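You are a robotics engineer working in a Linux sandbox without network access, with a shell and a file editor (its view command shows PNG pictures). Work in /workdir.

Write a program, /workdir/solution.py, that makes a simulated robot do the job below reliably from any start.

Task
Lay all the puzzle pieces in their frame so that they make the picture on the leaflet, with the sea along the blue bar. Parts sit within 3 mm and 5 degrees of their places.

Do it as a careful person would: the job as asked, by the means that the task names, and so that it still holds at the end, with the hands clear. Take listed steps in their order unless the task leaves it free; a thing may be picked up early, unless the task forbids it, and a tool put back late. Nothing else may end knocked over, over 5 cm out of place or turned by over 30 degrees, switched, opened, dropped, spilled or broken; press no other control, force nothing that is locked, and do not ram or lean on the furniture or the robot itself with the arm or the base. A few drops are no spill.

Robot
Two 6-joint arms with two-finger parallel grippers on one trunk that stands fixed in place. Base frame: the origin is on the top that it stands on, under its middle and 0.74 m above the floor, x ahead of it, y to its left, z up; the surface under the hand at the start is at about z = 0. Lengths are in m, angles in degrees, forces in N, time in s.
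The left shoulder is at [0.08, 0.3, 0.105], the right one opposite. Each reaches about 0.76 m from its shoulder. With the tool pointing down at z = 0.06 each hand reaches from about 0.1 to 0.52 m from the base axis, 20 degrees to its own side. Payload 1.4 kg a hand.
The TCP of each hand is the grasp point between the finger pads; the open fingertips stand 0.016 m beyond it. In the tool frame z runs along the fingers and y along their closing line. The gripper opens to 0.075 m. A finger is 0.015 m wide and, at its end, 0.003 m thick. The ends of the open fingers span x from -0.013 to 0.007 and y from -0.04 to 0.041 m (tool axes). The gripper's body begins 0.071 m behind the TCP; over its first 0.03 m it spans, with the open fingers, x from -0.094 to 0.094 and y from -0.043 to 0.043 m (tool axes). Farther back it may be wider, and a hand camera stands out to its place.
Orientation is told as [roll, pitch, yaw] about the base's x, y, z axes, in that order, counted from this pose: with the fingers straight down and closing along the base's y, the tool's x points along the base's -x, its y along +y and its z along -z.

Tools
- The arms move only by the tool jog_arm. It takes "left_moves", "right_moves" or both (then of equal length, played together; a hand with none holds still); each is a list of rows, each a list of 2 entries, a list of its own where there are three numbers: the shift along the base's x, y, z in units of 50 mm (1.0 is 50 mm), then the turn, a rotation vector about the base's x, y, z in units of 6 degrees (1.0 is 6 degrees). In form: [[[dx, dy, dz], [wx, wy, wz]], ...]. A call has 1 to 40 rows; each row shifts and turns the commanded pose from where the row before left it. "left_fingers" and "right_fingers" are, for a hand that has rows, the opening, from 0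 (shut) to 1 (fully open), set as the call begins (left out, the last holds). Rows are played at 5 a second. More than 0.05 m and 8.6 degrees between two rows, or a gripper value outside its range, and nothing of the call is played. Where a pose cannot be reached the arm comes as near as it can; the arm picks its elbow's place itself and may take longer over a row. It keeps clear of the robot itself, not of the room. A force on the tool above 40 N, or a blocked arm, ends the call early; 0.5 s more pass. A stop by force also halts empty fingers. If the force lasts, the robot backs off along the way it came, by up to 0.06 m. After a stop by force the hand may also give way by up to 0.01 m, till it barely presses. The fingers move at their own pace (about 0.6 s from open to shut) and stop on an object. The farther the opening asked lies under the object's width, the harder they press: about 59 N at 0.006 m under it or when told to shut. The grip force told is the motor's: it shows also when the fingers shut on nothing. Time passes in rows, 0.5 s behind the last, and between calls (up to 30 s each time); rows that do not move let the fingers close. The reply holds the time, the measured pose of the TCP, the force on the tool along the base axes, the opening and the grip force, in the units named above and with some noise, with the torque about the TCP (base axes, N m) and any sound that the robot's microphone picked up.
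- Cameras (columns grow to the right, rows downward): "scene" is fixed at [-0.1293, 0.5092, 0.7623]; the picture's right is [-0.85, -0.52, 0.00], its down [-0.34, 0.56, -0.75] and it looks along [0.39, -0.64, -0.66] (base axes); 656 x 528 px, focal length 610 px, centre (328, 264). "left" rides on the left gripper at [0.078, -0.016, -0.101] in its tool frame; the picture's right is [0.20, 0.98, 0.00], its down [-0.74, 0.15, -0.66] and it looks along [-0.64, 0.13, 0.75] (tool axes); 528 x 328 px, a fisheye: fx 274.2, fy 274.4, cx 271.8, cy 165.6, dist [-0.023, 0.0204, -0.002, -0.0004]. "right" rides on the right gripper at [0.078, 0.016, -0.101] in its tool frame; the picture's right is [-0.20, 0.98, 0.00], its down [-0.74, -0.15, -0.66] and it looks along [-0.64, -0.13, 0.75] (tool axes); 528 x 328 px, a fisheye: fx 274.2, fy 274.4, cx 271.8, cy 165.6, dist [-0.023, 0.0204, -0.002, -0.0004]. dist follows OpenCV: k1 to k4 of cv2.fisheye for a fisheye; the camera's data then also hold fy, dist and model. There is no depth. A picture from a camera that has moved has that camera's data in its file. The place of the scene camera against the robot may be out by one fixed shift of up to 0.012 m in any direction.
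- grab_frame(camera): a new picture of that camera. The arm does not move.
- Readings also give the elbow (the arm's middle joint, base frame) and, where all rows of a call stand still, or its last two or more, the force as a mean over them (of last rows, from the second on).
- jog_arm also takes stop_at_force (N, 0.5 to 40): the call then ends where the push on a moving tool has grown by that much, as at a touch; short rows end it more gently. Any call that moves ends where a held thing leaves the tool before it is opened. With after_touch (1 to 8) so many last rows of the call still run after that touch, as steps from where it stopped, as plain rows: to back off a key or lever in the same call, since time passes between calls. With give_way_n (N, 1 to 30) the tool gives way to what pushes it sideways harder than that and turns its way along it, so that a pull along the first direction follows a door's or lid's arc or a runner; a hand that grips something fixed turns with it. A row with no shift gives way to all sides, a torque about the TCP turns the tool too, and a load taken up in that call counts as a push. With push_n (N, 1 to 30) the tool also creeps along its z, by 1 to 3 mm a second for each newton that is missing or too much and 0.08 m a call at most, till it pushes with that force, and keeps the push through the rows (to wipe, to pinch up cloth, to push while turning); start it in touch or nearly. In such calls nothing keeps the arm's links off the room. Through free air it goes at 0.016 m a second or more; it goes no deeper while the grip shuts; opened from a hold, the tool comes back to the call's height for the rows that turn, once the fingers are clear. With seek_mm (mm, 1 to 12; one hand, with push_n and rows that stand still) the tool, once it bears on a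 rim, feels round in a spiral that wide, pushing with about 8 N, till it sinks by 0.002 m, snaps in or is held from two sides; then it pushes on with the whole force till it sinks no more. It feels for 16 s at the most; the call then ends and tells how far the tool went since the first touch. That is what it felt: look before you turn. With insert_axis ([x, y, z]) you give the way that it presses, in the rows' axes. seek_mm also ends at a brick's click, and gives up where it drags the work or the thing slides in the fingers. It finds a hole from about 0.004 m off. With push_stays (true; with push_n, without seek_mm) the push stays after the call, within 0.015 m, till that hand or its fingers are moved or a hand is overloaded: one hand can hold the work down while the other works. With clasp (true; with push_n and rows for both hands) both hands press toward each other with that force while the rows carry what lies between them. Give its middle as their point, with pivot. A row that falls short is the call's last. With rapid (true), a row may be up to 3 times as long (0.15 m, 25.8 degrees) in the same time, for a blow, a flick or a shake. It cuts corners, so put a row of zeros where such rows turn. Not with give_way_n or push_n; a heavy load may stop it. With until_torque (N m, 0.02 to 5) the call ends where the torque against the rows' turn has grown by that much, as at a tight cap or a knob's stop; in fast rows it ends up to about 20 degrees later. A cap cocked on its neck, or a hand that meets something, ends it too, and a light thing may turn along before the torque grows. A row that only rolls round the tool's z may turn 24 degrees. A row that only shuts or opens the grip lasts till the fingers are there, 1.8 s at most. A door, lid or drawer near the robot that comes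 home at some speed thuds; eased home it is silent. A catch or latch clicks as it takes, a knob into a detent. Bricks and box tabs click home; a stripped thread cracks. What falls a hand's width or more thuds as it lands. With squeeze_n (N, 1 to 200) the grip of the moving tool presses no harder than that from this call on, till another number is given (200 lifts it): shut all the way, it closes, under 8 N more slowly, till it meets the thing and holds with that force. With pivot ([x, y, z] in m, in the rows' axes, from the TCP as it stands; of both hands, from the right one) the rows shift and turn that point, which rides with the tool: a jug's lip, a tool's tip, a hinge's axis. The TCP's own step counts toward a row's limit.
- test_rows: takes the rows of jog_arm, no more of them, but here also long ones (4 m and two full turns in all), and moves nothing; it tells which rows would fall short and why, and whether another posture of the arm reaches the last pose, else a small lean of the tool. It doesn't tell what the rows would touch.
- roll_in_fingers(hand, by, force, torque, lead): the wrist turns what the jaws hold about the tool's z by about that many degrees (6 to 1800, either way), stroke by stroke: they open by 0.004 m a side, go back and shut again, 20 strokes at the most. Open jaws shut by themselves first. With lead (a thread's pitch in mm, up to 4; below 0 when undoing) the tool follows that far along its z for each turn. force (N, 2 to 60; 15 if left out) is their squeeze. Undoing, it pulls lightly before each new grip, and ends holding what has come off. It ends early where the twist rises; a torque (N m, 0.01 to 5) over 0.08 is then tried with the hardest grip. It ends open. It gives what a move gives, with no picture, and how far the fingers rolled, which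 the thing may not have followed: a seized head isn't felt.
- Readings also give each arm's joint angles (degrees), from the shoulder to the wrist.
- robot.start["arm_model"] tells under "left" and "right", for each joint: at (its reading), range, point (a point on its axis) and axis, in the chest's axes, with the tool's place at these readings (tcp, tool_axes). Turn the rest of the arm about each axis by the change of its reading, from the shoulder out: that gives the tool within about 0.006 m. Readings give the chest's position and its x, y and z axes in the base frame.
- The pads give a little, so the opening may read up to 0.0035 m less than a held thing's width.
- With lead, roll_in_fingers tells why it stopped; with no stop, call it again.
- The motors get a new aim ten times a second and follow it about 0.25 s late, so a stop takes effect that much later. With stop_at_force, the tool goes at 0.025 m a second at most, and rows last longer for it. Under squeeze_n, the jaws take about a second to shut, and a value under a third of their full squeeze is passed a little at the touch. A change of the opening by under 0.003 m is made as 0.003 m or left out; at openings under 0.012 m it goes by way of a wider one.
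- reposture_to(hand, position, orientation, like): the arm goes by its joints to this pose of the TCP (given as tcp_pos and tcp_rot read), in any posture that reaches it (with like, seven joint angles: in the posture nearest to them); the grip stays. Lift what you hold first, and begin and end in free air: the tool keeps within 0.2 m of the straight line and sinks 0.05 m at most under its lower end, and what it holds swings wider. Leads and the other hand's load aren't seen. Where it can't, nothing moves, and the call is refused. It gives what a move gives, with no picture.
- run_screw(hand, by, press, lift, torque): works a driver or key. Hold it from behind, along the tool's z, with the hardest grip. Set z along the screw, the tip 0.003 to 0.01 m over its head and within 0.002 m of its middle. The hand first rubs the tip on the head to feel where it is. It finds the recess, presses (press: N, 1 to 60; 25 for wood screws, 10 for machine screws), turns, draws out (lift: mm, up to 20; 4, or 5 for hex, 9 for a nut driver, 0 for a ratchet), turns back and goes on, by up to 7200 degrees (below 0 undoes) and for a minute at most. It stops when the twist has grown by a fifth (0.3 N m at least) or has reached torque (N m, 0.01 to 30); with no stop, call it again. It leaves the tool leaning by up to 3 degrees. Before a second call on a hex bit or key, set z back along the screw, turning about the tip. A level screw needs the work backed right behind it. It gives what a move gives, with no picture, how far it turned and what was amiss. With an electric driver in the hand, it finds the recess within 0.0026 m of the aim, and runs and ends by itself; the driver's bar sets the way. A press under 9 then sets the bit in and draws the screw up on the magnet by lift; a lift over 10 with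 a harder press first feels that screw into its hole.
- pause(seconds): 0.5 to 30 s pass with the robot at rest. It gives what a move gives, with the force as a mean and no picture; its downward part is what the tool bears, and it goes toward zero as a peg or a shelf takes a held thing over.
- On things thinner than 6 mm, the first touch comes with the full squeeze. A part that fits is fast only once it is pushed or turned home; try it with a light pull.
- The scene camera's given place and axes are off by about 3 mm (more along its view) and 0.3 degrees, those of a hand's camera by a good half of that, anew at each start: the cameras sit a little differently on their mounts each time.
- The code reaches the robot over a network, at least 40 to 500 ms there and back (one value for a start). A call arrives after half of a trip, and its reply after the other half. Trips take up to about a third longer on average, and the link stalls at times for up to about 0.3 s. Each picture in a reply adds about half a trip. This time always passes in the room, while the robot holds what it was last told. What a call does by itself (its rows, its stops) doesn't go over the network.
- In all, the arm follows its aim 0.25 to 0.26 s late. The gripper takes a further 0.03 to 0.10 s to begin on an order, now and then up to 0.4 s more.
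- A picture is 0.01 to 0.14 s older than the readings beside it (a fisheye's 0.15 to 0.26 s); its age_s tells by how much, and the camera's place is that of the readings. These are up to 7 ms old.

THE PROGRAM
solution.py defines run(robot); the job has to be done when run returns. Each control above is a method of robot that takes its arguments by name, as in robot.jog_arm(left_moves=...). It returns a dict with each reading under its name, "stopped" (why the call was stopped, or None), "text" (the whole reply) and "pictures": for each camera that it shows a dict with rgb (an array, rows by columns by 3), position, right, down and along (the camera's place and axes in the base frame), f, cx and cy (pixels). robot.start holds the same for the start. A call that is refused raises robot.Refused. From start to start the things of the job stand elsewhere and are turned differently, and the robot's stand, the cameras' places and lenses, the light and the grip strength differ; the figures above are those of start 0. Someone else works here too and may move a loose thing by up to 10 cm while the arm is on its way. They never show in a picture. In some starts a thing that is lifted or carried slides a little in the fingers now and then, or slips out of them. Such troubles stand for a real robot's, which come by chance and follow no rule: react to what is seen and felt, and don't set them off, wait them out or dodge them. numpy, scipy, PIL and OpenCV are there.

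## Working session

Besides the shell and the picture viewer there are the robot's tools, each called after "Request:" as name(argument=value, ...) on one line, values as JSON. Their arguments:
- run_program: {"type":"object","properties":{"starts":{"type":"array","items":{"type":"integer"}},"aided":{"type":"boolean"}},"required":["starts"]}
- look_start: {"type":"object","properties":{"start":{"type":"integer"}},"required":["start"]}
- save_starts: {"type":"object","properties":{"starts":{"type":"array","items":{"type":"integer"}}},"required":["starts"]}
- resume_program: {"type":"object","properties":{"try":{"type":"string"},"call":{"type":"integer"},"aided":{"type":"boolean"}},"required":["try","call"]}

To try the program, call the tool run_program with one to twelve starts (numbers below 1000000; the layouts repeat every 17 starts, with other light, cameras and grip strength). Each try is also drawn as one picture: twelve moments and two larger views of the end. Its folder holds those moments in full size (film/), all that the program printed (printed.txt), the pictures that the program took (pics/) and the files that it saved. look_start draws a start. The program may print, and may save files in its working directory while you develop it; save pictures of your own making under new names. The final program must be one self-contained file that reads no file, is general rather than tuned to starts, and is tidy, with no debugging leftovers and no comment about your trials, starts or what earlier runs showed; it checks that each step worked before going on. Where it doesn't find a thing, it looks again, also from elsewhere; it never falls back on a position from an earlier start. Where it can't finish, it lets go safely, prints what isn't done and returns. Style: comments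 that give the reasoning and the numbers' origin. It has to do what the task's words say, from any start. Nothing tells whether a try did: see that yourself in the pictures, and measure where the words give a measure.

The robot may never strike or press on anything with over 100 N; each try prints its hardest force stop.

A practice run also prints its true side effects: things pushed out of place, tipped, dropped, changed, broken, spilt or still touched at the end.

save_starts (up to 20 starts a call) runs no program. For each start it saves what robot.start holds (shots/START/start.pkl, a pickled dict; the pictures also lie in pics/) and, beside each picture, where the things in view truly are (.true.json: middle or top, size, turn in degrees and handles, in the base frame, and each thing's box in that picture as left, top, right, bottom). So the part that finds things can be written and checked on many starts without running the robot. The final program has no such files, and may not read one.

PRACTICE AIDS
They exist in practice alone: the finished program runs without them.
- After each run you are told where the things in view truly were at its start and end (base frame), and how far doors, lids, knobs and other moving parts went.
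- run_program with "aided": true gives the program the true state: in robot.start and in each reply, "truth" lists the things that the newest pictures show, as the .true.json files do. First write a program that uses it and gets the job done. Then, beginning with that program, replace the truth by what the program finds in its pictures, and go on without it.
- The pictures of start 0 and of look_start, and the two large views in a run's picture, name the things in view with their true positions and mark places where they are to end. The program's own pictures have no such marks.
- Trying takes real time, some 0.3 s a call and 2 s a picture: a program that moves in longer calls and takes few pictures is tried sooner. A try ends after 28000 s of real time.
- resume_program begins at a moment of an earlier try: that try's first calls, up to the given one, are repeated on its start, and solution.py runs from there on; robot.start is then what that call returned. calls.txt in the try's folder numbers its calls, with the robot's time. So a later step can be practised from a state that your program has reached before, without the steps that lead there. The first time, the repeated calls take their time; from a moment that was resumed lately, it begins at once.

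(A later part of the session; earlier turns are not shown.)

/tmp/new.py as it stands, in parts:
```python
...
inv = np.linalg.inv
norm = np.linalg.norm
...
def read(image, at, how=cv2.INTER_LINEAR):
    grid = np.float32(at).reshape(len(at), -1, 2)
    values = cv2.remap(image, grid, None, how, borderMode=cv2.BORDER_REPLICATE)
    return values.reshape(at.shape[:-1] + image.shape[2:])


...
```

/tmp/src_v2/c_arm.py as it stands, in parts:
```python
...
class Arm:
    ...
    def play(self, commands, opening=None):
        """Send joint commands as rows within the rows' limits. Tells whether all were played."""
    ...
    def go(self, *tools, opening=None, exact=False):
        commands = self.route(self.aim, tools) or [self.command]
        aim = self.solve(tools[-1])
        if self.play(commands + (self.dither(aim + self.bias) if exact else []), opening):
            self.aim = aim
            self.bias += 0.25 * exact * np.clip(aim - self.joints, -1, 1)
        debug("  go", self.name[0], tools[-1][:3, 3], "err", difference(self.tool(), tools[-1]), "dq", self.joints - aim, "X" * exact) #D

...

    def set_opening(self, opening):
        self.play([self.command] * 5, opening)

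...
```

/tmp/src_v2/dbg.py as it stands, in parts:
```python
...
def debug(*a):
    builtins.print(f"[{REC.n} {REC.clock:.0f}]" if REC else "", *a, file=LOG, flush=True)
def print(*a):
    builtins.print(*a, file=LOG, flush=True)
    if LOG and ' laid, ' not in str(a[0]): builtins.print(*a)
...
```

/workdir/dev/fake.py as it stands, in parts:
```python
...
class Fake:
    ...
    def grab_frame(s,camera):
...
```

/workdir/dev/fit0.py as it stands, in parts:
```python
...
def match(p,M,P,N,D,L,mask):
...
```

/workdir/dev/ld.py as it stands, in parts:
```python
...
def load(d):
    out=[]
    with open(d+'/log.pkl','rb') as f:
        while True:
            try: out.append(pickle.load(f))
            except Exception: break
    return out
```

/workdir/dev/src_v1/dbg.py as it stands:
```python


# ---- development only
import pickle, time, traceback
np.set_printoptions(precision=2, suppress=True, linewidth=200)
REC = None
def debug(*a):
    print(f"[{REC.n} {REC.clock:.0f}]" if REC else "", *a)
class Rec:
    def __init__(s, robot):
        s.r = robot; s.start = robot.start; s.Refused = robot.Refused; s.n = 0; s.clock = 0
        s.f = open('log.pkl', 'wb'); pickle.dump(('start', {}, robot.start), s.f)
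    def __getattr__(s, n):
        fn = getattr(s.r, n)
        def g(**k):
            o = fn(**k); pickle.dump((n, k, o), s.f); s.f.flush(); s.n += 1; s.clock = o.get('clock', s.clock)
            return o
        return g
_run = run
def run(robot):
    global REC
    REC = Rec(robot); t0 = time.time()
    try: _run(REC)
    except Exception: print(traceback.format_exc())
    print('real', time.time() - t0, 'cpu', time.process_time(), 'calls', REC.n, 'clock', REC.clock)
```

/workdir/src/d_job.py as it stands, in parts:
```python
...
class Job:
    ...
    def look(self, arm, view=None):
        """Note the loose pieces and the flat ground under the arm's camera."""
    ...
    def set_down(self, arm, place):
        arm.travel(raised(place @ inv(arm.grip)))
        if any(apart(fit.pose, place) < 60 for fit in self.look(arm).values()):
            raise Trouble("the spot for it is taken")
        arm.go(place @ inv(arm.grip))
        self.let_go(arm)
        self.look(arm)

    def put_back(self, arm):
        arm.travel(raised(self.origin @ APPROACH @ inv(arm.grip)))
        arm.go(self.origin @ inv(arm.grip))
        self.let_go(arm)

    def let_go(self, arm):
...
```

View /workdir/runs/020_start2018/film.png

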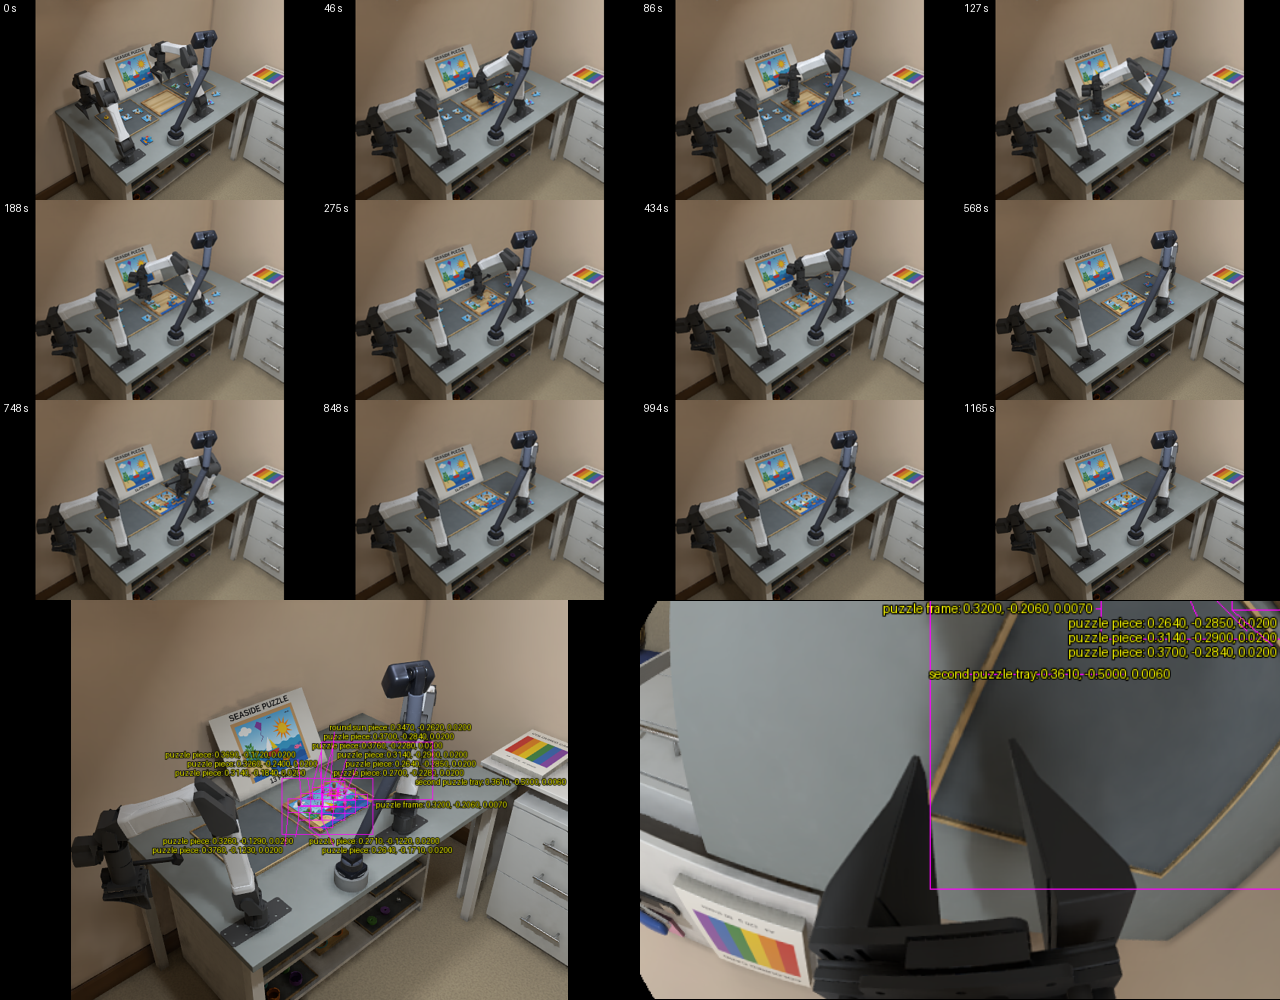

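```bash
cd /workdir && ls runs/020_start2018/pics | grep left | grep png | tr '\n' ' '; echo; for f in $(ls runs/020_start2018/pics/*left*.json); do python3 -c "
import json,sys
d=json.load(open('$f'))
print('$f'.split('/')[-1], [round(1000*v) for v in d['position']], [round(v,2) for v in d['along']], {k:d[k] for k in d if k in ('clock','time','age_s')})"; done; cat runs/020_start2018/pics/000_left.json | head -c 700
```

```text
000_left.png 202_left.png 206_left.png 208_left.png 213_left.png 218_left.png 255_left.png 258_left.png 264_left.png 402_left.png 406_left.png 410_left.png 414_left.png 418_left.png 423_left.png 427_left.png 431_left.png 435_left.png 439_left.png 443_left.png 525_left.png 528_left.png 530_left.png 535_left.png 539_left.png 
000_left.json [320, 278, 215] [0.64, 0.12, -0.76] {'age_s': 0.187}
202_left.json [489, 160, 167] [-0.34, -0.58, -0.74] {'age_s': 0.17}
206_left.json [478, 160, 133] [-0.19, -0.63, -0.75] {'age_s': 0.182}
208_left.json [475, 163, 134] [-0.18, -0.64, -0.75] {'age_s': 0.169}
213_left.json [179, 16, 170] [0.64, -0.24, -0.73] {'age_s': 0.171}
218_left.json [178, 25, 175] [0.64, -0.21, -0.74] {'age_s': 0.172}
255_left.json [260, 111, 177] [0.31, 0.57, -0.76] {'age_s': 0.174}
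258_left.json [250, 119, 132] [0.4, 0.54, -0.74] {'age_s': 0.172}
264_left.json [355, 99, 176] [-0.49, -0.44, -0.75] {'age_s': 0.157}
402_left.json [343, 201, 216] [-0.28, -0.61, -0.74] {'age_s': 0.162}
406_left.json [255, 63, 220] [-0.54, -0.4, -0.74] {'age_s': 0.169}
410_left.json [235, 204, 218] [-0.57, -0.34, -0.75] {'age_s': 0.184}
414_left.json [450, 274, 219] [-0.01, -0.66, -0.75] {'age_s': 0.161}
418_left.json [262, 417, 220] [0.13, -0.64, -0.76] {'age_s': 0.165}
423_left.json [454, 472, 221] [0.02, -0.65, -0.76] {'age_s': 0.159}
427_left.json [326, 449, 217] [0.48, 0.49, -0.73] {'age_s': 0.161}
431_left.json [222, 669, 225] [0.44, -0.45, -0.77] {'age_s': 0.172}
435_left.json [64, 693, 225] [0.58, -0.24, -0.77] {'age_s': 0.183}
439_left.json [-59, 475, 223] [0.63, 0.1, -0.77] {'age_s': 0.164}
443_left.json [122, 529, 222] [0.55, -0.35, -0.76] {'age_s': 0.165}
525_left.json [399, 116, 174] [0.33, 0.57, -0.75] {'age_s': 0.168}
528_left.json [398, 118, 128] [0.34, 0.58, -0.74] {'age_s': 0.16}
530_left.json [398, 115, 129] [0.34, 0.58, -0.74] {'age_s': 0.16}
535_left.json [320, 12, 177] [-0.53, -0.37, -0.76] {'age_s': 0.189}
539_left.json [321, 14, 182] [-0.53, -0.36, -0.76] {'age_s': 0.16}
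{"position": [0.32, 0.2776, 0.2154], "right": [-0.2141, 0.9766, -0.022], "down": [0.7379, 0.1764, 0.6515], "along": [0.64, 0.1233, -0.7584], "f": 274.2, "cx": 271.8, "cy": 165.6, "fy": 274.4, "dist": [-0.023, 0.0204, -0.002, -0.0004], "model": "fisheye", "age_s": 0.187}
```

```bash
cd /workdir && sed -n 288,428p src/d_job.py
```

```text
        for arm in [self.holder()] if self.holder() else self.arms:
            for x, y in STATIONS:
                if self.overlook(arm, x, y * arm.side, wide=True):
                    view = self.view(arm)
                    self.look(arm, view)
                    yield arm, view

    def search(self, thing):
        """Look for a thing: by turns with the scene camera, and by hand all over the table."""
        self.searches[thing] += 1
        if self.searches[thing] % 2:
            self.use(self.holder())
            self.glance(self.robot.grab_frame(camera="scene")["pictures"]["scene"])
            if self.where(thing) is not None:
                return
        for arm, view in self.tour():
            if thing == FRAME:
                for place in self.finder.frames(view, arm.tool()[:2, 3], 300)[:1]:
                    self.hints[FRAME] = place
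            if self.where(thing) is not None:
                return
        raise Trouble("it was not found")

    def seek_way(self, k):
        """With no way to take piece k, look over the table for free ground, and at k anew."""
        self.ruled_out.clear()
        if not any(self.plan(k, False) for _ in self.tour()):
            self.lose(k)
        raise Trouble("there was no way to take it")

    def find_frame(self):
        if self.where(FRAME) is None:
            self.search(FRAME)
        place = self.where(FRAME)
        arm = self.nearest_arm(place)
        # An arm may reach only the frame's near end. Each new try begins at another spot.
        nearer = np.roll((0, 60, 120), -self.failures[FRAME])
        spots = place[:2, 3] + np.outer(nearer, unit(arm.foot[:2] - place[:2, 3]))
        try:
            if not any(self.overlook(arm, *spot, wide=True) for spot in spots):
                raise Trouble("no view of the frame")
            self.see_frame(arm, self.view(arm))
        except Trouble:
            self.lose(FRAME)
            raise

    # -- planning

    def free_spots(self, k):
        """A few clear places for piece k, as near as can be to where both arms reach."""
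        free = self.ground & (GROUND[..., 0] < 450)
        for j in PIECES:
            if j != k and j not in self.laid and self.where(j) is not None:
                free &= norm(GROUND - self.where(j)[:2, 3], axis=2) > RADII[j]
        room = 4 * cv2.distanceTransform(np.uint8(free), cv2.DIST_L2, 5)
        spots = GROUND[room > RADII[k] + 7]
        for _ in range(3):
            if len(spots):
                spot = spots[norm(spots - (260, 0.15 * self.table[FRAME][1, 3]), axis=1).argmin()]
                spots = spots[norm(spots - spot, axis=1) > 60]
                # Tops lie at 6 on the table and at 12 on a tray; the soft arm takes up the rest.
                yield flat(*spot, 8, 0)

    def layers(self, k):
        """The arms that may lay piece k: only the nearer one, as a far reach steers badly."""
        reaches = [arm.reach(self.table[FRAME] @ home(k)) for arm in self.arms]
        return [arm for arm, reach in zip(self.arms, reaches) if reach < min(reaches) + 30]

    def stops(self, k, direct):
        """Where to take piece k: (place, the ease of going on from there at each of the TURNS)."""
        target = self.table[FRAME] @ home(k)
        if direct:
            return [(target, np.where((TURNS == 0) | (k == SUN), np.inf, -np.inf))]
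        laying = [ease(arm, target) for arm in self.layers(k)]
        if k == SUN:
            laying = np.max(laying, axis=2, keepdims=True)
        stops = []
        for spot in self.free_spots(k):
            taking = [ease(arm, spot) for arm in self.layers(k)]
            stops.append((spot, np.array([np.minimum(np.roll(taking, i, 2), laying).max()
                                          for i in range(len(TURNS))])))
        return stops

    def fingers_free(self, k, tool):
        """Whether the open fingers stay clear of the other pieces' knobs."""
        places = [self.table[FRAME] @ self.laid[j] if j in self.laid else self.table[j]
                  for j in PIECES if j != k and (j in self.laid or j in self.table)]
        tops = [moved(inv(tool) @ place, np.array((0, 0, KNOB_HEIGHT))) for place in places]
        # The box that the fingers' ends fill, widened by a knob's radius.
        return not any((abs(top - (-8, 0, 0)) < (24, 31, 19)).all() for top in tops)

    def plan(self, k, direct):
        """An arm and a grip that take piece k to the frame, or else to a stop on the way."""
        source, stops, options = self.where(k), self.stops(k, direct), []
        # A joint behind the fingers cannot be measured, and a view that failed would fail again.
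        sides = [unit(middle(j) - middle(k)) for j in neighbours(k) if j in self.laid]
        sides = np.reshape(sides + self.bad_sides[k] if direct else [], (-1, 2))
        for arm in self.layers(k) if direct else self.arms:
            onward = np.full(GRIPS.shape[:2], -np.inf)
            for place, merits in stops:
                there = ease(arm, place)
                for i, merit in enumerate(merits):
                    onward = np.maximum(onward, np.minimum(np.roll(there, i, 1), merit))
            # The piece will not sit in the hand just as planned: keep 2 in reserve for that.
            for index, value in np.ndenumerate(np.minimum(ease(arm, source), onward - 2)):
                key = (k, direct, arm.name, index, *source[:2, 3] // 10)
                if value > 0 and key not in self.ruled_out:
                    tool = source @ inv(GRIPS[index])
                    value -= 0.4 * np.sqrt(abs(arm.solve(tool) - arm.aim).max())
                    value -= 8 * (np.maximum(sides @ hidden_side(GRIPS[index]), 0) ** 2).sum()
                    plan = Plan(arm, GRIPS[index], key)
                    options.append((self.fingers_free(k, tool), value, plan))
        for _, _, plan in sorted(options, key=lambda option: option[:2], reverse=True):
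            self.use(plan.arm)
            if any(plan.arm.can_visit(source @ inv(plan.grip), place @ inv(plan.grip))
                   for place in self.destinations(plan.arm, plan.grip, stops)[:1]):
                return plan
            self.ruled_out.add(plan.key)
        return None

    @staticmethod
    def destinations(arm, grip, stops):
        """The stops, each at each turn, that the arm can serve in this grip; the easiest first."""
        options = [(min(arm.slack(place @ flat(0, 0, 0, turn) @ inv(grip)), merit),
                    place @ flat(0, 0, 0, turn))
                   for place, merits in stops for turn, merit in zip(TURNS, merits) if merit > 0]
        return [place for value, place in sorted(options, key=lambda o: -o[0]) if value > 0]

    # -- handling

    def fetch(self, k, plan):
        """Go over piece k, look, plan again with what was seen, and pick it up."""
        for attempt in range(4):
            arm, above = plan.arm, raised(self.where(k) @ APPROACH @ inv(plan.grip))
            there = abs(arm.solve(above) - arm.aim).max() < 15 and apart(above, arm.tool()) < 35
            if attempt and there:
                break
            arm.travel(above, opening=OPEN)
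            if not (self.spot(arm, k) or (self.overlook(arm, *above[:2, 3]) and self.spot(arm, k))):
                self.lose(k)
                raise Trouble("it is not where it was")
```

```bash
cd /workdir && sed -n 248,275p runs/020_start2018/calls.txt; python3 -c "
from PIL import Image
ims=[Image.open(f'runs/020_start2018/pics/{n}_left.png').convert('RGB') for n in ('255','258','264')]
import os
r=sorted(f for f in os.listdir('runs/020_start2018/pics') if f.endswith('right.png') and 264<int(f[:3])<280)
print(r)
ims.append(Image.open('runs/020_start2018/pics/'+r[0]).convert('RGB'))
W,H=ims[0].size
s=1.4
m=Image.new('RGB',(int(2*W*s),int(2*H*s)))
for i,im in enumerate(ims): m.paste(im.resize((int(W*s),int(H*s)),Image.LANCZOS),(int(i%2*W*s),int(i//2*H*s)))
m.save('/tmp/m2018.png')"
```

```text
248 529.4 s jog_arm
249 529.7 s grab_frame
250 534.3 s jog_arm
251 534.6 s grab_frame
252 539.2 s jog_arm
253 539.5 s grab_frame
254 544.1 s jog_arm
255 544.4 s grab_frame
256 549.0 s jog_arm
257 549.3 s grab_frame
258 553.9 s jog_arm
259 554.2 s grab_frame
260 556.6 s jog_arm
261 557.0 s grab_frame
262 559.4 s jog_arm
263 561.0 s jog_arm
264 561.3 s grab_frame
265 562.8 s reposture_to
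266 567.6 s jog_arm
267 567.9 s grab_frame
268 576.2 s test_rows
269 577.2 s reposture_to
270 581.1 s jog_arm
271 581.4 s grab_frame
272 582.6 s test_rows
273 588.5 s jog_arm
274 588.8 s grab_frame
275 593.8 s jog_arm
['277_right.png']
```

View /tmp/m2018.png

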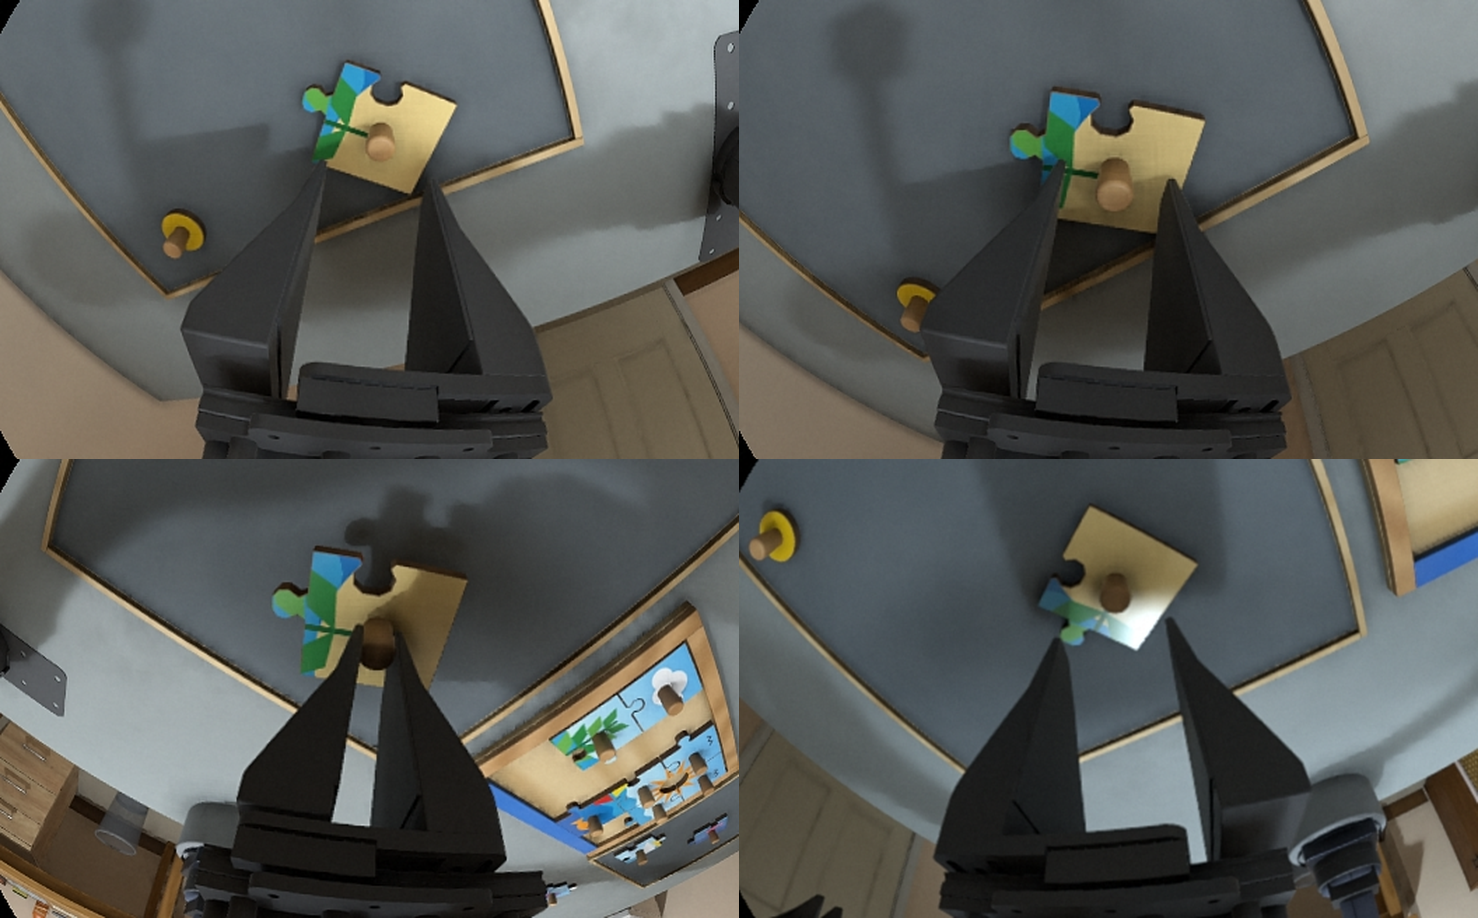

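```bash
cd /workdir && sed -n 268,300p runs/020_start2018/calls.txt; echo; grep -l STOP runs/01[0-9]*/debug.txt 2>/dev/null | head; grep -h STOP runs/01[0-9]*/debug.txt 2>/dev/null | cut -c1-260 | head -12; ls runs/019_start2000; sed -n 1,60p src/dbg.py
```

```text
268 576.2 s test_rows
269 577.2 s reposture_to
270 581.1 s jog_arm
271 581.4 s grab_frame
272 582.6 s test_rows
273 588.5 s jog_arm
274 588.8 s grab_frame
275 593.8 s jog_arm
276 594.1 s grab_frame
277 596.5 s jog_arm
278 596.8 s test_rows
279 598.0 s reposture_to
280 602.8 s jog_arm
281 603.2 s grab_frame
282 617.1 s jog_arm
283 617.5 s grab_frame
284 622.7 s jog_arm
285 623.0 s grab_frame
286 628.2 s jog_arm
287 628.5 s grab_frame
288 633.8 s jog_arm
289 634.1 s grab_frame
290 639.4 s jog_arm
291 639.7 s grab_frame
292 644.9 s jog_arm
293 645.1 s grab_frame
294 648.1 s jog_arm
295 648.4 s grab_frame
296 651.5 s jog_arm
297 651.8 s grab_frame
298 654.9 s jog_arm
299 659.7 s jog_arm
300 660.0 s grab_frame

runs/012_start1/debug.txt
runs/012_start13/debug.txt
runs/012_start15/debug.txt
runs/012_start2/debug.txt
runs/012_start3/debug.txt
runs/012_start8/debug.txt
runs/013_start102/debug.txt
runs/019_start2000/debug.txt
[19 45] STOP TEST DROP [] [278.72 361.02  73.52] [4.5, 2.2, 1.0]
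[97 192] STOP TEST DROP [] [320.24 144.15  75.37] [3.8, -3.7, 0.8]
[113 214] STOP TEST DROP [] [319.43 158.61  74.03] [5.8, -2.9, 1.8]
[150 272] STOP TEST DROP [] [306.57 172.45  76.23] [3.3, -3.7, 0.9]
[258 458] STOP TEST DROP [] [ 263.49 -158.3    74.97] [1.1, -2.1, 2.1]
[280 486] STOP TEST DROP [] [ 228.38 -142.37   73.22] [-3.2, 5.7, -0.5]
[354 614] STOP TEST DROP [] [380.3  -86.95  75.78] [4.8, 4.1, 0.9]
[374 657] STOP TEST DROP [] [326.9   46.23  75.32] [3.9, -3.1, -0.5]
[458 818] STOP TEST DROP [] [244.61  25.54  74.95] [-3.1, -4.1, -1.4]
[19 49] STOP TEST DROP [] [250.41 575.06  73.33] [-1.2, -1.9, 0.0]
[86 206] STOP TEST DROP [] [282.86 123.85  74.58] [4.5, -2.3, 1.5]
[152 345] STOP TEST DROP [] [266.49  65.58  78.15] [0.8, -3.4, 0.1]
calls.txt
debug.txt
film
film.png
log.pkl
pics
printed.txt
solution.py


# ---- development only
import pickle, time, traceback, builtins
np.set_printoptions(precision=2, suppress=True, linewidth=200)
REC = JOB = None
DROP = 0
LOG = None
def debug(*a):
    builtins.print(f"[{REC.n} {REC.clock:.0f}]" if REC else "", *a, file=LOG, flush=True)
def print(*a):
    builtins.print(*a, file=LOG, flush=True)
    if LOG and ' laid, ' not in str(a[0]): builtins.print(*a)
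_init = Job.__init__
def _init2(s, r):
    global JOB
    _init(s, r); JOB = s
Job.__init__ = _init2
class Rec:
    def __init__(s, robot):
        s.r = robot; s.start = robot.start; s.Refused = robot.Refused; s.n = 0; s.clock = 0; s.drops = 0
        s.rng = np.random.default_rng(int(robot.start['pictures']['scene']['rgb'].sum()))
        s.f = open('log.pkl', 'wb'); pickle.dump(('start', {}, robot.start), s.f)
    def __getattr__(s, n):
        fn = getattr(s.r, n)
        def call(**k):
            o = fn(**k); pickle.dump((n, k, o), s.f); s.f.flush(); s.n += 1; s.clock = o.get('clock', s.clock)
            return o
        def g(**k):
            a = JOB and JOB.holder()
            rows = a and n == 'jog_arm' and k.get(a.name + '_moves')
            if rows and s.drops < 9 and a.name + '_fingers' not in k and norm(np.sum(rows, 0)[0, :2]) > 1.2 and s.rng.random() < DROP:
                i = int(s.rng.integers(3, max(len(rows), 4))); s.drops += 1; z = [[[0, 0, 0], [0, 0, 0]]]
                call(**{a.name + '_moves': rows[:i]})
                call(**{a.name + '_moves': (rows[i:i + 1] + z * 2), a.name + '_fingers': 0.22})
                o = dict(call(**{a.name + '_moves': z * 2, a.name + '_fingers': 0})); o['stopped'] = 'TEST DROP'
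                return o
            return call(**k)
        return g
_run = run
def run(robot):
    global REC, LOG
    LOG = open('debug.txt', 'w')
    REC = Rec(robot); t0 = time.time()
    try: _run(REC)
    except Exception: print(traceback.format_exc())
    print('real', round(time.time() - t0), 'cpu', round(time.process_time()), 'calls', REC.n, 'clock', REC.clock)
```

```bash
cd /workdir && grep -H STOP runs/0*/debug.txt 2>/dev/null | grep -v "TEST DROP" | cut -c1-300 | tail -12; echo; awk '$4!="test_rows"{n++; if(n>=252 && n<=279) print n, $0}' runs/020_start2018/calls.txt; cat > /tmp/setdown_forces.py <<'E'
import pickle,sys,glob,re,numpy as np
np.set_printoptions(precision=1,suppress=True,linewidth=200)
rows=[]
for d in sorted(glob.glob('runs/01[89]_start*')):
    recs=[]
    with open(d+'/log.pkl','rb') as f:
        while True:
            try:
                n,k,o=pickle.load(f); o.pop('pictures',None); recs.append((n,k,o))
            except EOFError: break
    L=open(d+'/debug.txt').read().split('\n')
    for i,l in enumerate(L):
        m=re.match(r'\[(\d+) \d+\] SETDOWN (\d+) (\w+) (\[.*?\])',l)
        if not m: continue
        n=int(m[1]); a=m[3]
        js=[j for j in range(n+1,n+9) if recs[j][0]=='jog_arm']
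        dn,op=recs[js[1]][2],recs[js[2]][2]
        rows.append((np.linalg.norm(dn[a+'_ft_force']),d[-8:],m[2],a,m[4],np.array(dn[a+'_ft_force']),np.array(op[a+'_ft_force']),1000*dn[a+'_tcp_pos'][2]))
rows.sort(key=lambda r:-r[0])
print(len(rows), np.percentile([r[0] for r in rows],[10,50,75,90,100]))
for r in rows[:14]: print(*r)
E
python3 /tmp/setdown_forces.py
```

```text
runs/013_start102/debug.txt:[518 1045] STOP stopped in row 30 (right hand): the held thing left the tool; the commanded pose is now the measured one [] [ 310.54 -154.33   76.61] [-0.6, -0.7, -0.3]
runs/019_start2000/debug.txt:[28 40] STOP None ["left hand out of reach, approached as far as the arm can: row 17 (row 17: the arm would meet the robot's body; short by 0.004 m and 2.0 degrees)"] [165.6 330.2  72.2] [2.4, 1.2, 0.3]

252 286 628.2 s jog_arm
253 287 628.5 s grab_frame
254 288 633.8 s jog_arm
255 289 634.1 s grab_frame
256 290 639.4 s jog_arm
257 291 639.7 s grab_frame
258 292 644.9 s jog_arm
259 293 645.1 s grab_frame
260 294 648.1 s jog_arm
261 295 648.4 s grab_frame
262 296 651.5 s jog_arm
263 297 651.8 s grab_frame
264 298 654.9 s jog_arm
265 299 659.7 s jog_arm
266 300 660.0 s grab_frame
267 301 665.4 s jog_arm
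268 302 665.7 s grab_frame
269 303 670.6 s jog_arm
270 304 670.9 s grab_frame
271 305 674.0 s jog_arm
272 306 674.3 s grab_frame
273 307 677.3 s jog_arm
274 308 678.9 s jog_arm
275 309 679.2 s grab_frame
276 311 681.1 s reposture_to
277 312 684.3 s jog_arm
278 313 684.6 s grab_frame
279 315 691.3 s jog_arm
40 [ 2.7  7.7 11.9 13.1 13.6]
13.620572675185137 tart2001 6 left [264.  96.   8.] [ 1.4 -2.  13.4] [0.  0.6 8.3] 32.0
13.306389442670016 tart2011 2 left [260.  -8.   8.] [ 1.9 -3.1 12.8] [0.7 0.6 8.9] 34.0
13.240468269664786 tart2009 3 right [260.  -8.   8.] [ 1.9  2.3 12.9] [ 2.1  1.  11.6] 29.2
13.128975588369414 tart2001 0 left [144.  88.   8.] [-2.3 -1.8 12.8] [ 1.3 -1.  12.2] 27.400000000000002
13.079755349393963 tart2005 6 left [260.  88.   8.] [-1.8 -2.  12.8] [-3.  -0.3 12.1] 33.7
12.860404348231045 tart2003 10 right [296. -52.   8.] [ 1.9 -0.7 12.7] [ 0.  -0.3  0.1] 32.7
12.810152223919902 tart2000 2 left [260.  92.   8.] [-0.1 -0.5 12.8] [-1.2 -0.9  9.2] 34.7
12.532358118087753 tart2003 1 right [244. -76.   8.] [ 0.9  0.  12.5] [0.5 0.2 0.2] 33.2
12.292273996295396 tart2003 3 right [312. -48.   8.] [ 1.5  0.1 12.2] [0.8 0.7 0.2] 33.099999999999994
12.093386622447824 tart2002 1 right [260.  36.   8.] [ 2.7  3.  11.4] [1.7 1.7 5.9] 35.0
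11.90042016064979 tart2007 1 right [284. -60.   8.] [ 0.1  0.  11.9] [ 0.5 -0.8 -0.5] 32.2
11.835962149314266 tart1031 2 left [260.  92.   8.] [-0.2 -0.9 11.8] [-0.8  0.1  7.1] 36.3
11.583609109426993 tart1082 2 left [260.  92.   8.] [-1.2 -0.7 11.5] [-0.9  0.   9.5] 34.0
11.479547029391012 tart2007 3 right [260. -52.   8.] [ 0.4  2.9 11.1] [ 0.1  0.1 -1. ] 32.300000000000004
```

```bash
cd /workdir && tail -3 runs/020_start2018/calls.txt; grep -c grab runs/020_start2018/calls.txt; ls runs/020_start2018/pics/*.png | wc -l; python3 - <<'E'
import os
d='runs/020_start2018'
p=sorted(f for f in os.listdir(d+'/pics') if f.endswith('png') and not f.startswith('000'))
calls=[l.split() for l in open(d+'/calls.txt')]
g=[c for c in calls if c[3]=='grab_frame']
print(len(p),len(g),p[:6],p[-3:],[c[0] for c in g[:6]])
for a,b in zip(p,g):
    if 'left' in a and int(a[:3])<300: print(a,b)
E
```

```text
544 1159.5 s jog_arm
545 1160.5 s reposture_to
546 1164.8 s jog_arm
179
182
179 179 ['008_right.png', '013_right.png', '017_right.png', '023_right.png', '026_right.png', '028_right.png'] ['589_right.png', '593_right.png', '597_right.png'] ['6', '10', '13', '18', '20', '22']
202_left.png ['169', '342.7', 's', 'grab_frame']
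206_left.png ['172', '351.2', 's', 'grab_frame']
208_left.png ['174', '356.5', 's', 'grab_frame']
213_left.png ['179', '365.2', 's', 'grab_frame']
218_left.png ['183', '372.1', 's', 'grab_frame']
255_left.png ['217', '447.9', 's', 'grab_frame']
258_left.png ['220', '455.5', 's', 'grab_frame']
264_left.png ['225', '467.5', 's', 'grab_frame']
```

```bash
cd /workdir && sed -n '175,185p;221,240p' runs/020_start2018/calls.txt; cat build.sh
```

```text
175 358.7 s jog_arm
176 359.2 s test_rows
177 360.2 s reposture_to
178 364.9 s jog_arm
179 365.2 s grab_frame
180 368.0 s jog_arm
181 370.0 s jog_arm
182 371.8 s jog_arm
183 372.1 s grab_frame
184 374.6 s reposture_to
185 379.6 s jog_arm
221 457.7 s jog_arm
222 458.3 s test_rows
223 459.3 s reposture_to
224 467.2 s jog_arm
225 467.5 s grab_frame
226 470.3 s jog_arm
227 471.5 s jog_arm
228 472.5 s reposture_to
229 474.5 s jog_arm
230 476.1 s jog_arm
231 477.2 s reposture_to
232 485.1 s jog_arm
233 485.5 s test_rows
234 486.5 s reposture_to
235 495.4 s jog_arm
236 497.2 s jog_arm
237 497.5 s grab_frame
238 503.0 s test_rows
239 508.6 s jog_arm
240 508.9 s grab_frame
cd /workdir
if [ "$1" = final ]; then cat src/a_model.py src/b_vision.py src/c_arm.py src/d_job.py | grep -v '#D$' > solution.py
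else cat src/a_model.py src/b_vision.py src/c_arm.py src/d_job.py src/dbg.py > solution.py; fi
```

```bash
cd /workdir && cat > solution.py <<'E'
def run(robot):
    print(robot.start["text"][:1100])
    r = robot.grab_frame(camera="left")
    print([(t.get("name"), t) for t in r.get("truth", [])][:0])
    for t in r.get("truth", []):
        print(str(t)[:230])
    robot.grab_frame(camera="scene")
E
```

```text
(no output)
```

Request:
resume_program(try="020_start2018", call=226, aided=true)

```text
start 2018: the program ran to its end; ended at 471 s after 2 calls; force stops 0; side effects: pz piece1 is still touched; picture: runs/021_start2018/film.png
truly, at the start (base frame, m): puzzle frame middle [0.32, -0.206, 0.007], turned -90.0 degrees; puzzle piece middle [0.303, 0.182, 0.018], turned -137.0 degrees; puzzle piece middle [0.448, -0.598, 0.018], turned -82.0 degrees; puzzle piece middle [0.115, 0.123, 0.012], turned 177.0 degrees; puzzle piece middle [0.356, -0.499, 0.018], turned -6.0 degrees; puzzle piece middle [0.402, -0.415, 0.018], turned -172.0 degrees; puzzle piece middle [0.271, -0.412, 0.018], turned 2.0 degrees; puzzle piece middle [0.461, 0.084, 0.018], turned -91.0 degrees; puzzle piece middle [0.356, -0.008, 0.018], turned -4.0 degrees; puzzle piece middle [0.356, 0.09, 0.018], turned -6.0 degrees; puzzle piece middle [0.118, -0.439, 0.012], turned 160.0 degrees; puzzle piece middle [0.141, -0.564, 0.012], turned 65.0 degrees; puzzle piece middle [0.252, -0.008, 0.018], turned 0.0 degrees; round sun piece middle [0.44, 0.189, 0.018], turned 96.0 degrees; first puzzle tray middle [0.356, 0.09, 0.006], turned -90.0 degrees; second puzzle tray middle [0.361, -0.5, 0.006], turned -91.0 degrees
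truly, at the end (base frame, m): puzzle frame middle [0.32, -0.206, 0.007], turned -90.0 degrees; puzzle piece middle [0.295, 0.062, 0.018], turned 29.0 degrees; puzzle piece middle [0.448, -0.598, 0.018], turned -82.0 degrees; puzzle piece middle [0.27, -0.228, 0.02], turned -90.0 degrees; puzzle piece middle [0.356, -0.499, 0.018], turned -6.0 degrees; puzzle piece middle [0.326, -0.129, 0.02], turned -90.0 degrees; puzzle piece middle [0.271, -0.412, 0.018], turned 2.0 degrees; puzzle piece middle [0.326, -0.24, 0.02], turned -90.0 degrees; puzzle piece middle [0.314, -0.29, 0.02], turned -90.0 degrees; puzzle piece middle [0.376, -0.123, 0.02], turned -90.0 degrees; puzzle piece middle [0.118, -0.439, 0.012], turned 160.0 degrees; puzzle piece middle [0.376, -0.228, 0.02], turned -90.0 degrees; puzzle piece middle [0.37, -0.284, 0.02], turned -90.0 degrees; round sun piece middle [0.439, 0.188, 0.018], turned 96.0 degrees; first puzzle tray middle [0.355, 0.089, 0.006], turned -90.0 degrees; second puzzle tray middle [0.361, -0.5, 0.006], turned -91.0 degrees
 [0.0849, -0.3409, 0.368]
left joints allow a turn about the tool's z of: [20.0, -220.0]
chest position: [0.0001, 0.0001, 0.1049]
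chest axes: [[1.0, 0.0, 0.0001], [0.0, 1.0, 0.0], [-0.0001, 0.0, 1.0]]
[]
{'name': 'puzzle frame', 'centre': [0.32, -0.206, 0.007], 'size': [0.254, 0.201, 0.014], 'yaw': -90.0, 'tilt': 0, 'foot_top_z': [0.0, 0.014]}
{'name': 'puzzle piece', 'centre': [0.295, 0.062, 0.018], 'size': [0.055, 0.068, 0.024], 'yaw': 29.0, 'tilt': 1, 'foot_top_z': [0.006, 0.031]}
{'name': 'puzzle piece', 'centre': [0.448, -0.598, 0.018], 'size': [0.068, 0.055, 0.024], 'yaw': -82.0, 'tilt': 0, 'foot_top_z': [0.006, 0.03]}
{'name': 'puzzle piece', 'centre': [0.27, -0.228, 0.02], 'size': [0.067, 0.067, 0.024], 'yaw': -90.0, 'tilt': 0, 'foot_top_z': [0.008, 0.032]}
{'name': 'puzzle piece', 'centre': [0.356, -0.499, 0.018], 'size': [0.067, 0.055, 0.024], 'yaw': -6.0, 'tilt': 0, 'foot_top_z': [0.006, 0.03]}
{'name': 'puzzle piece', 'centre': [0.326, -0.129, 0.02], 'size': [0.067, 0.067, 0.024], 'yaw': -90.0, 'tilt': 0, 'foot_top_z': [0.008, 0.032]}
{'name': 'puzzle piece', 'centre': [0.271, -0.412, 0.018], 'size': [0.067, 0.067, 0.024], 'yaw': 2.0, 'tilt': 0, 'foot_top_z': [0.006, 0.03]}
{'name': 'puzzle piece', 'centre': [0.326, -0.24, 0.02], 'size': [0.067, 0.068, 0.024], 'yaw': -90.0, 'tilt': 0, 'foot_top_z': [0.008, 0.032]}
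{'name': 'puzzle piece', 'centre': [0.314, -0.29, 0.02], 'size': [0.055, 0.067, 0.024], 'yaw': -90.0, 'tilt': 0, 'foot_top_z': [0.008, 0.032]}
{'name': 'puzzle piece', 'centre': [0.376, -0.123, 0.02], 'size': [0.055, 0.055, 0.024], 'yaw': -90.0, 'tilt': 0, 'foot_top_z': [0.008, 0.032]}
{'name': 'puzzle piece', 'centre': [0.118, -0.439, 0.012], 'size': [0.068, 0.067, 0.024], 'yaw': 160.0, 'tilt': 0, 'foot_top_z': [0.0, 0.024]}
{'name': 'puzzle piece', 'centre': [0.376, -0.228, 0.02], 'size': [0.068, 0.055, 0.024], 'yaw': -90.0, 'tilt': 0, 'foot_top_z': [0.008, 0.032]}
{'name': 'puzzle piece', 'centre': [0.37, -0.284, 0.02], 'size': [0.067, 0.067, 0.024], 'yaw': -90.0, 'tilt': 0, 'foot_top_z': [0.008, 0.032]}
{'name': 'round sun piece', 'centre': [0.439, 0.188, 0.018], 'size': [0.031, 0.031, 0.024], 'yaw': 96.0, 'tilt': 0, 'foot_top_z': [0.006, 0.03]}
{'name': 'first puzzle tray', 'centre': [0.355, 0.089, 0.006], 'size': [0.29, 0.31, 0.011], 'yaw': -90.0, 'tilt': 0, 'foot_top_z': [0.0, 0.011]}
{'name': 'second puzzle tray', 'centre': [0.361, -0.5, 0.006], 'size': [0.29, 0.31, 0.011], 'yaw': -91.0, 'tilt': 0, 'foot_top_z': [0.0, 0.011]}
```

```bash
cd /workdir && cp /tmp/final_v2.py solution.py && md5sum solution.py && ls runs | tail -2 && ls runs/$(ls runs | tail -1)/pics
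```

```text
7d7a0b9e68a88704453fb6a460782a39  solution.py
020_start2023
021_start2018
267_left.json
267_left.png
268_scene.json
268_scene.png
```

```bash
cd /workdir && head -14 runs/021_start2018/printed.txt | cut -c1-200; python3 -c "
from PIL import Image
a=Image.open('runs/021_start2018/pics/267_left.png').convert('RGB'); b=Image.open('runs/021_start2018/pics/268_scene.png').convert('RGB')
a=a.resize((850,528),Image.LANCZOS)
m=Image.new('RGB',(850+656,528)); m.paste(a,(0,0)); m.paste(b,(850,0)); m.save('/tmp/m2018b.png')"
```

```text
clock: 470.3
left_tcp_pos: [0.2955, 0.0458, 0.0373]
left_tcp_rot: [1.1, 0.2, -150.6]
left_ft_force: [-1.3, -0.7, 13.2]
left_ft_torque: [-0.15, 0.09, -0.07]
left_gripper_width: 0.0113
left_grip_force: 57.1
left_joint angles: [54.5, 16.6, 0.0, 105.8, 56.5, 90.1, -96.1]
left_elbow: [0.1149, 0.2222, 0.3581]
right_tcp_pos: [0.1969, -0.519, 0.1186]
right_tcp_rot: [-0.3, -0.4, -61.9]
right_ft_force: [3.3, -4.3, 2.4]
right_ft_torque: [0.08, 0.0, -0.05]
right_gripper_width: 0.038
```

View /tmp/m2018b.png

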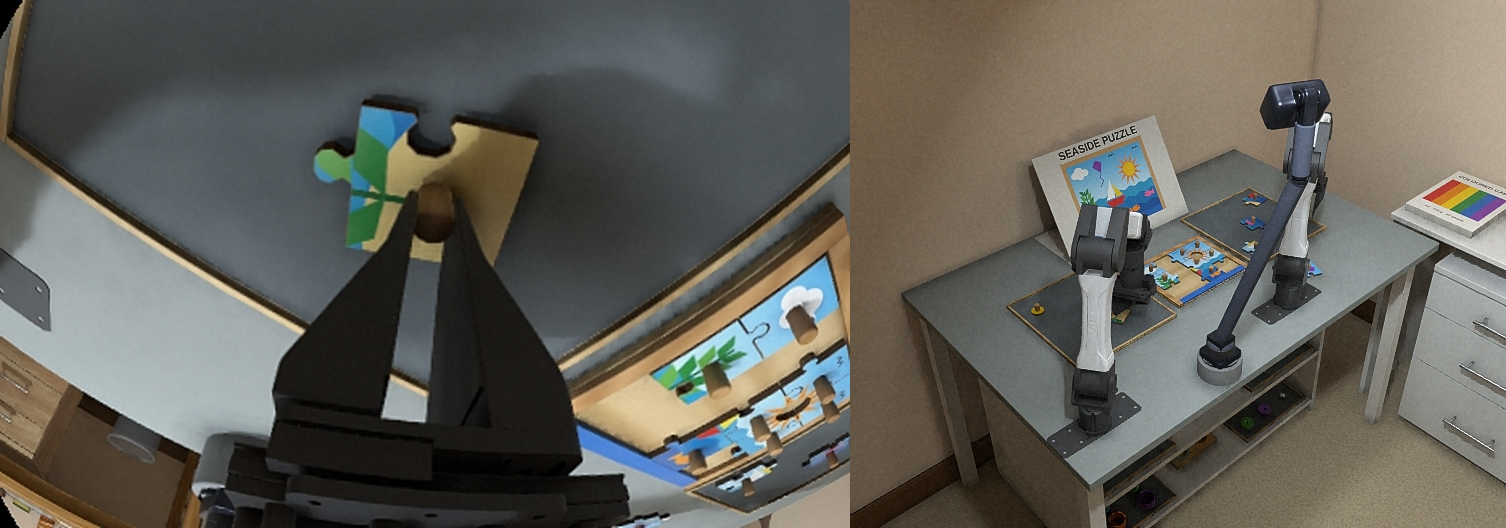

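```bash
cd /workdir && cat > /tmp/setdown_forces.py <<'E'
import pickle,sys,glob,re,numpy as np
np.set_printoptions(precision=1,suppress=True,linewidth=200)
rows=[]
for d in sorted(glob.glob(sys.argv[1])):
    recs=[]
    with open(d+'/log.pkl','rb') as f:
        while True:
            try:
                n,k,o=pickle.load(f); o.pop('pictures',None); recs.append((n,k,o))
            except EOFError: break
    for l in open(d+'/debug.txt').read().split('\n'):
        m=re.match(r'\[(\d+) \d+\] +(SETDOWN|IN after)',l)
        if not m: continue
        n=int(m[1])
        js=[j for j in range(n+1,min(n+9,len(recs))) if recs[j][0]=='jog_arm' and any(x.endswith('fingers') for x in recs[j][1])]
        if not js: continue
        j=js[0]; a=[x for x in recs[j][1] if x.endswith('fingers')][0].split('_')[0]
        i=max(i for i in range(j) if recs[i][0]=='jog_arm')
        dn,op=recs[i][2],recs[j][2]
        rows.append((m[2]=='SETDOWN',dn[a+'_ft_force'][2],op[a+'_ft_force'][2],1000*(op[a+'_tcp_pos'][2]-dn[a+'_tcp_pos'][2])))
r=np.array(rows)
for name,s in (('set down',r[r[:,0]==1]),('laid',r[r[:,0]==0])):
    print(name,len(s),'percentiles 0,10,50,90,100')
    for c,t in ((1,'Fz before'),(2,'Fz after'),(3,'dz on opening')): print('  ',t,np.percentile(s[:,c],[0,10,50,90,100]))
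E
python3 /tmp/setdown_forces.py 'runs/01[89]_start*'
```

```text
set down 40 percentiles 0,10,50,90,100
   Fz before [ 1.5  2.4  7.6 12.8 13.4]
   Fz after [-1.  -0.1  2.9  9.2 12.2]
   dz on opening [-6.7 -4.4 -0.8  0.9  1.1]
laid 263 percentiles 0,10,50,90,100
   Fz before [-1.  -0.1  0.6  1.4  2.7]
   Fz after [-1.2 -0.3  0.5  1.2  2.5]
   dz on opening [-5.5 -1.6 -0.4  0.   0.7]
```

```bash
cd /workdir && python3 - <<'E'
import sys; sys.path.insert(0,'dev')
def sub(f,a,b):
    s=open(f).read(); assert s.count(a)==1,(f,a,s.count(a)); open(f,'w').write(s.replace(a,b))
sub('src/c_arm.py','''    def set_opening(self, opening):
''','''    def relax(self):
        """Stop pressing on what the hand has met, by aiming for where the joints are."""
        self.aim = self.joints
        self.play([self.aim + self.bias] * 2)

    def set_opening(self, opening):
''')
sub('src/d_job.py','''        arm.go(place @ inv(arm.grip))
        self.let_go(arm)
        self.look(arm)
''','''        self.stand(arm, place)
        self.look(arm)
''')
sub('src/d_job.py','''        arm.go(self.origin @ inv(arm.grip))
        self.let_go(arm)
''','''        self.stand(arm, self.origin)

    def stand(self, arm, place):
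        """Leave the held piece there. A hand that still pressed would drop on it as it opens."""
        arm.go(place @ inv(arm.grip))
        arm.relax()
        self.let_go(arm)
''')
E
bash build.sh && python3 -m py_compile solution.py && echo ok
```

```text
ok
```

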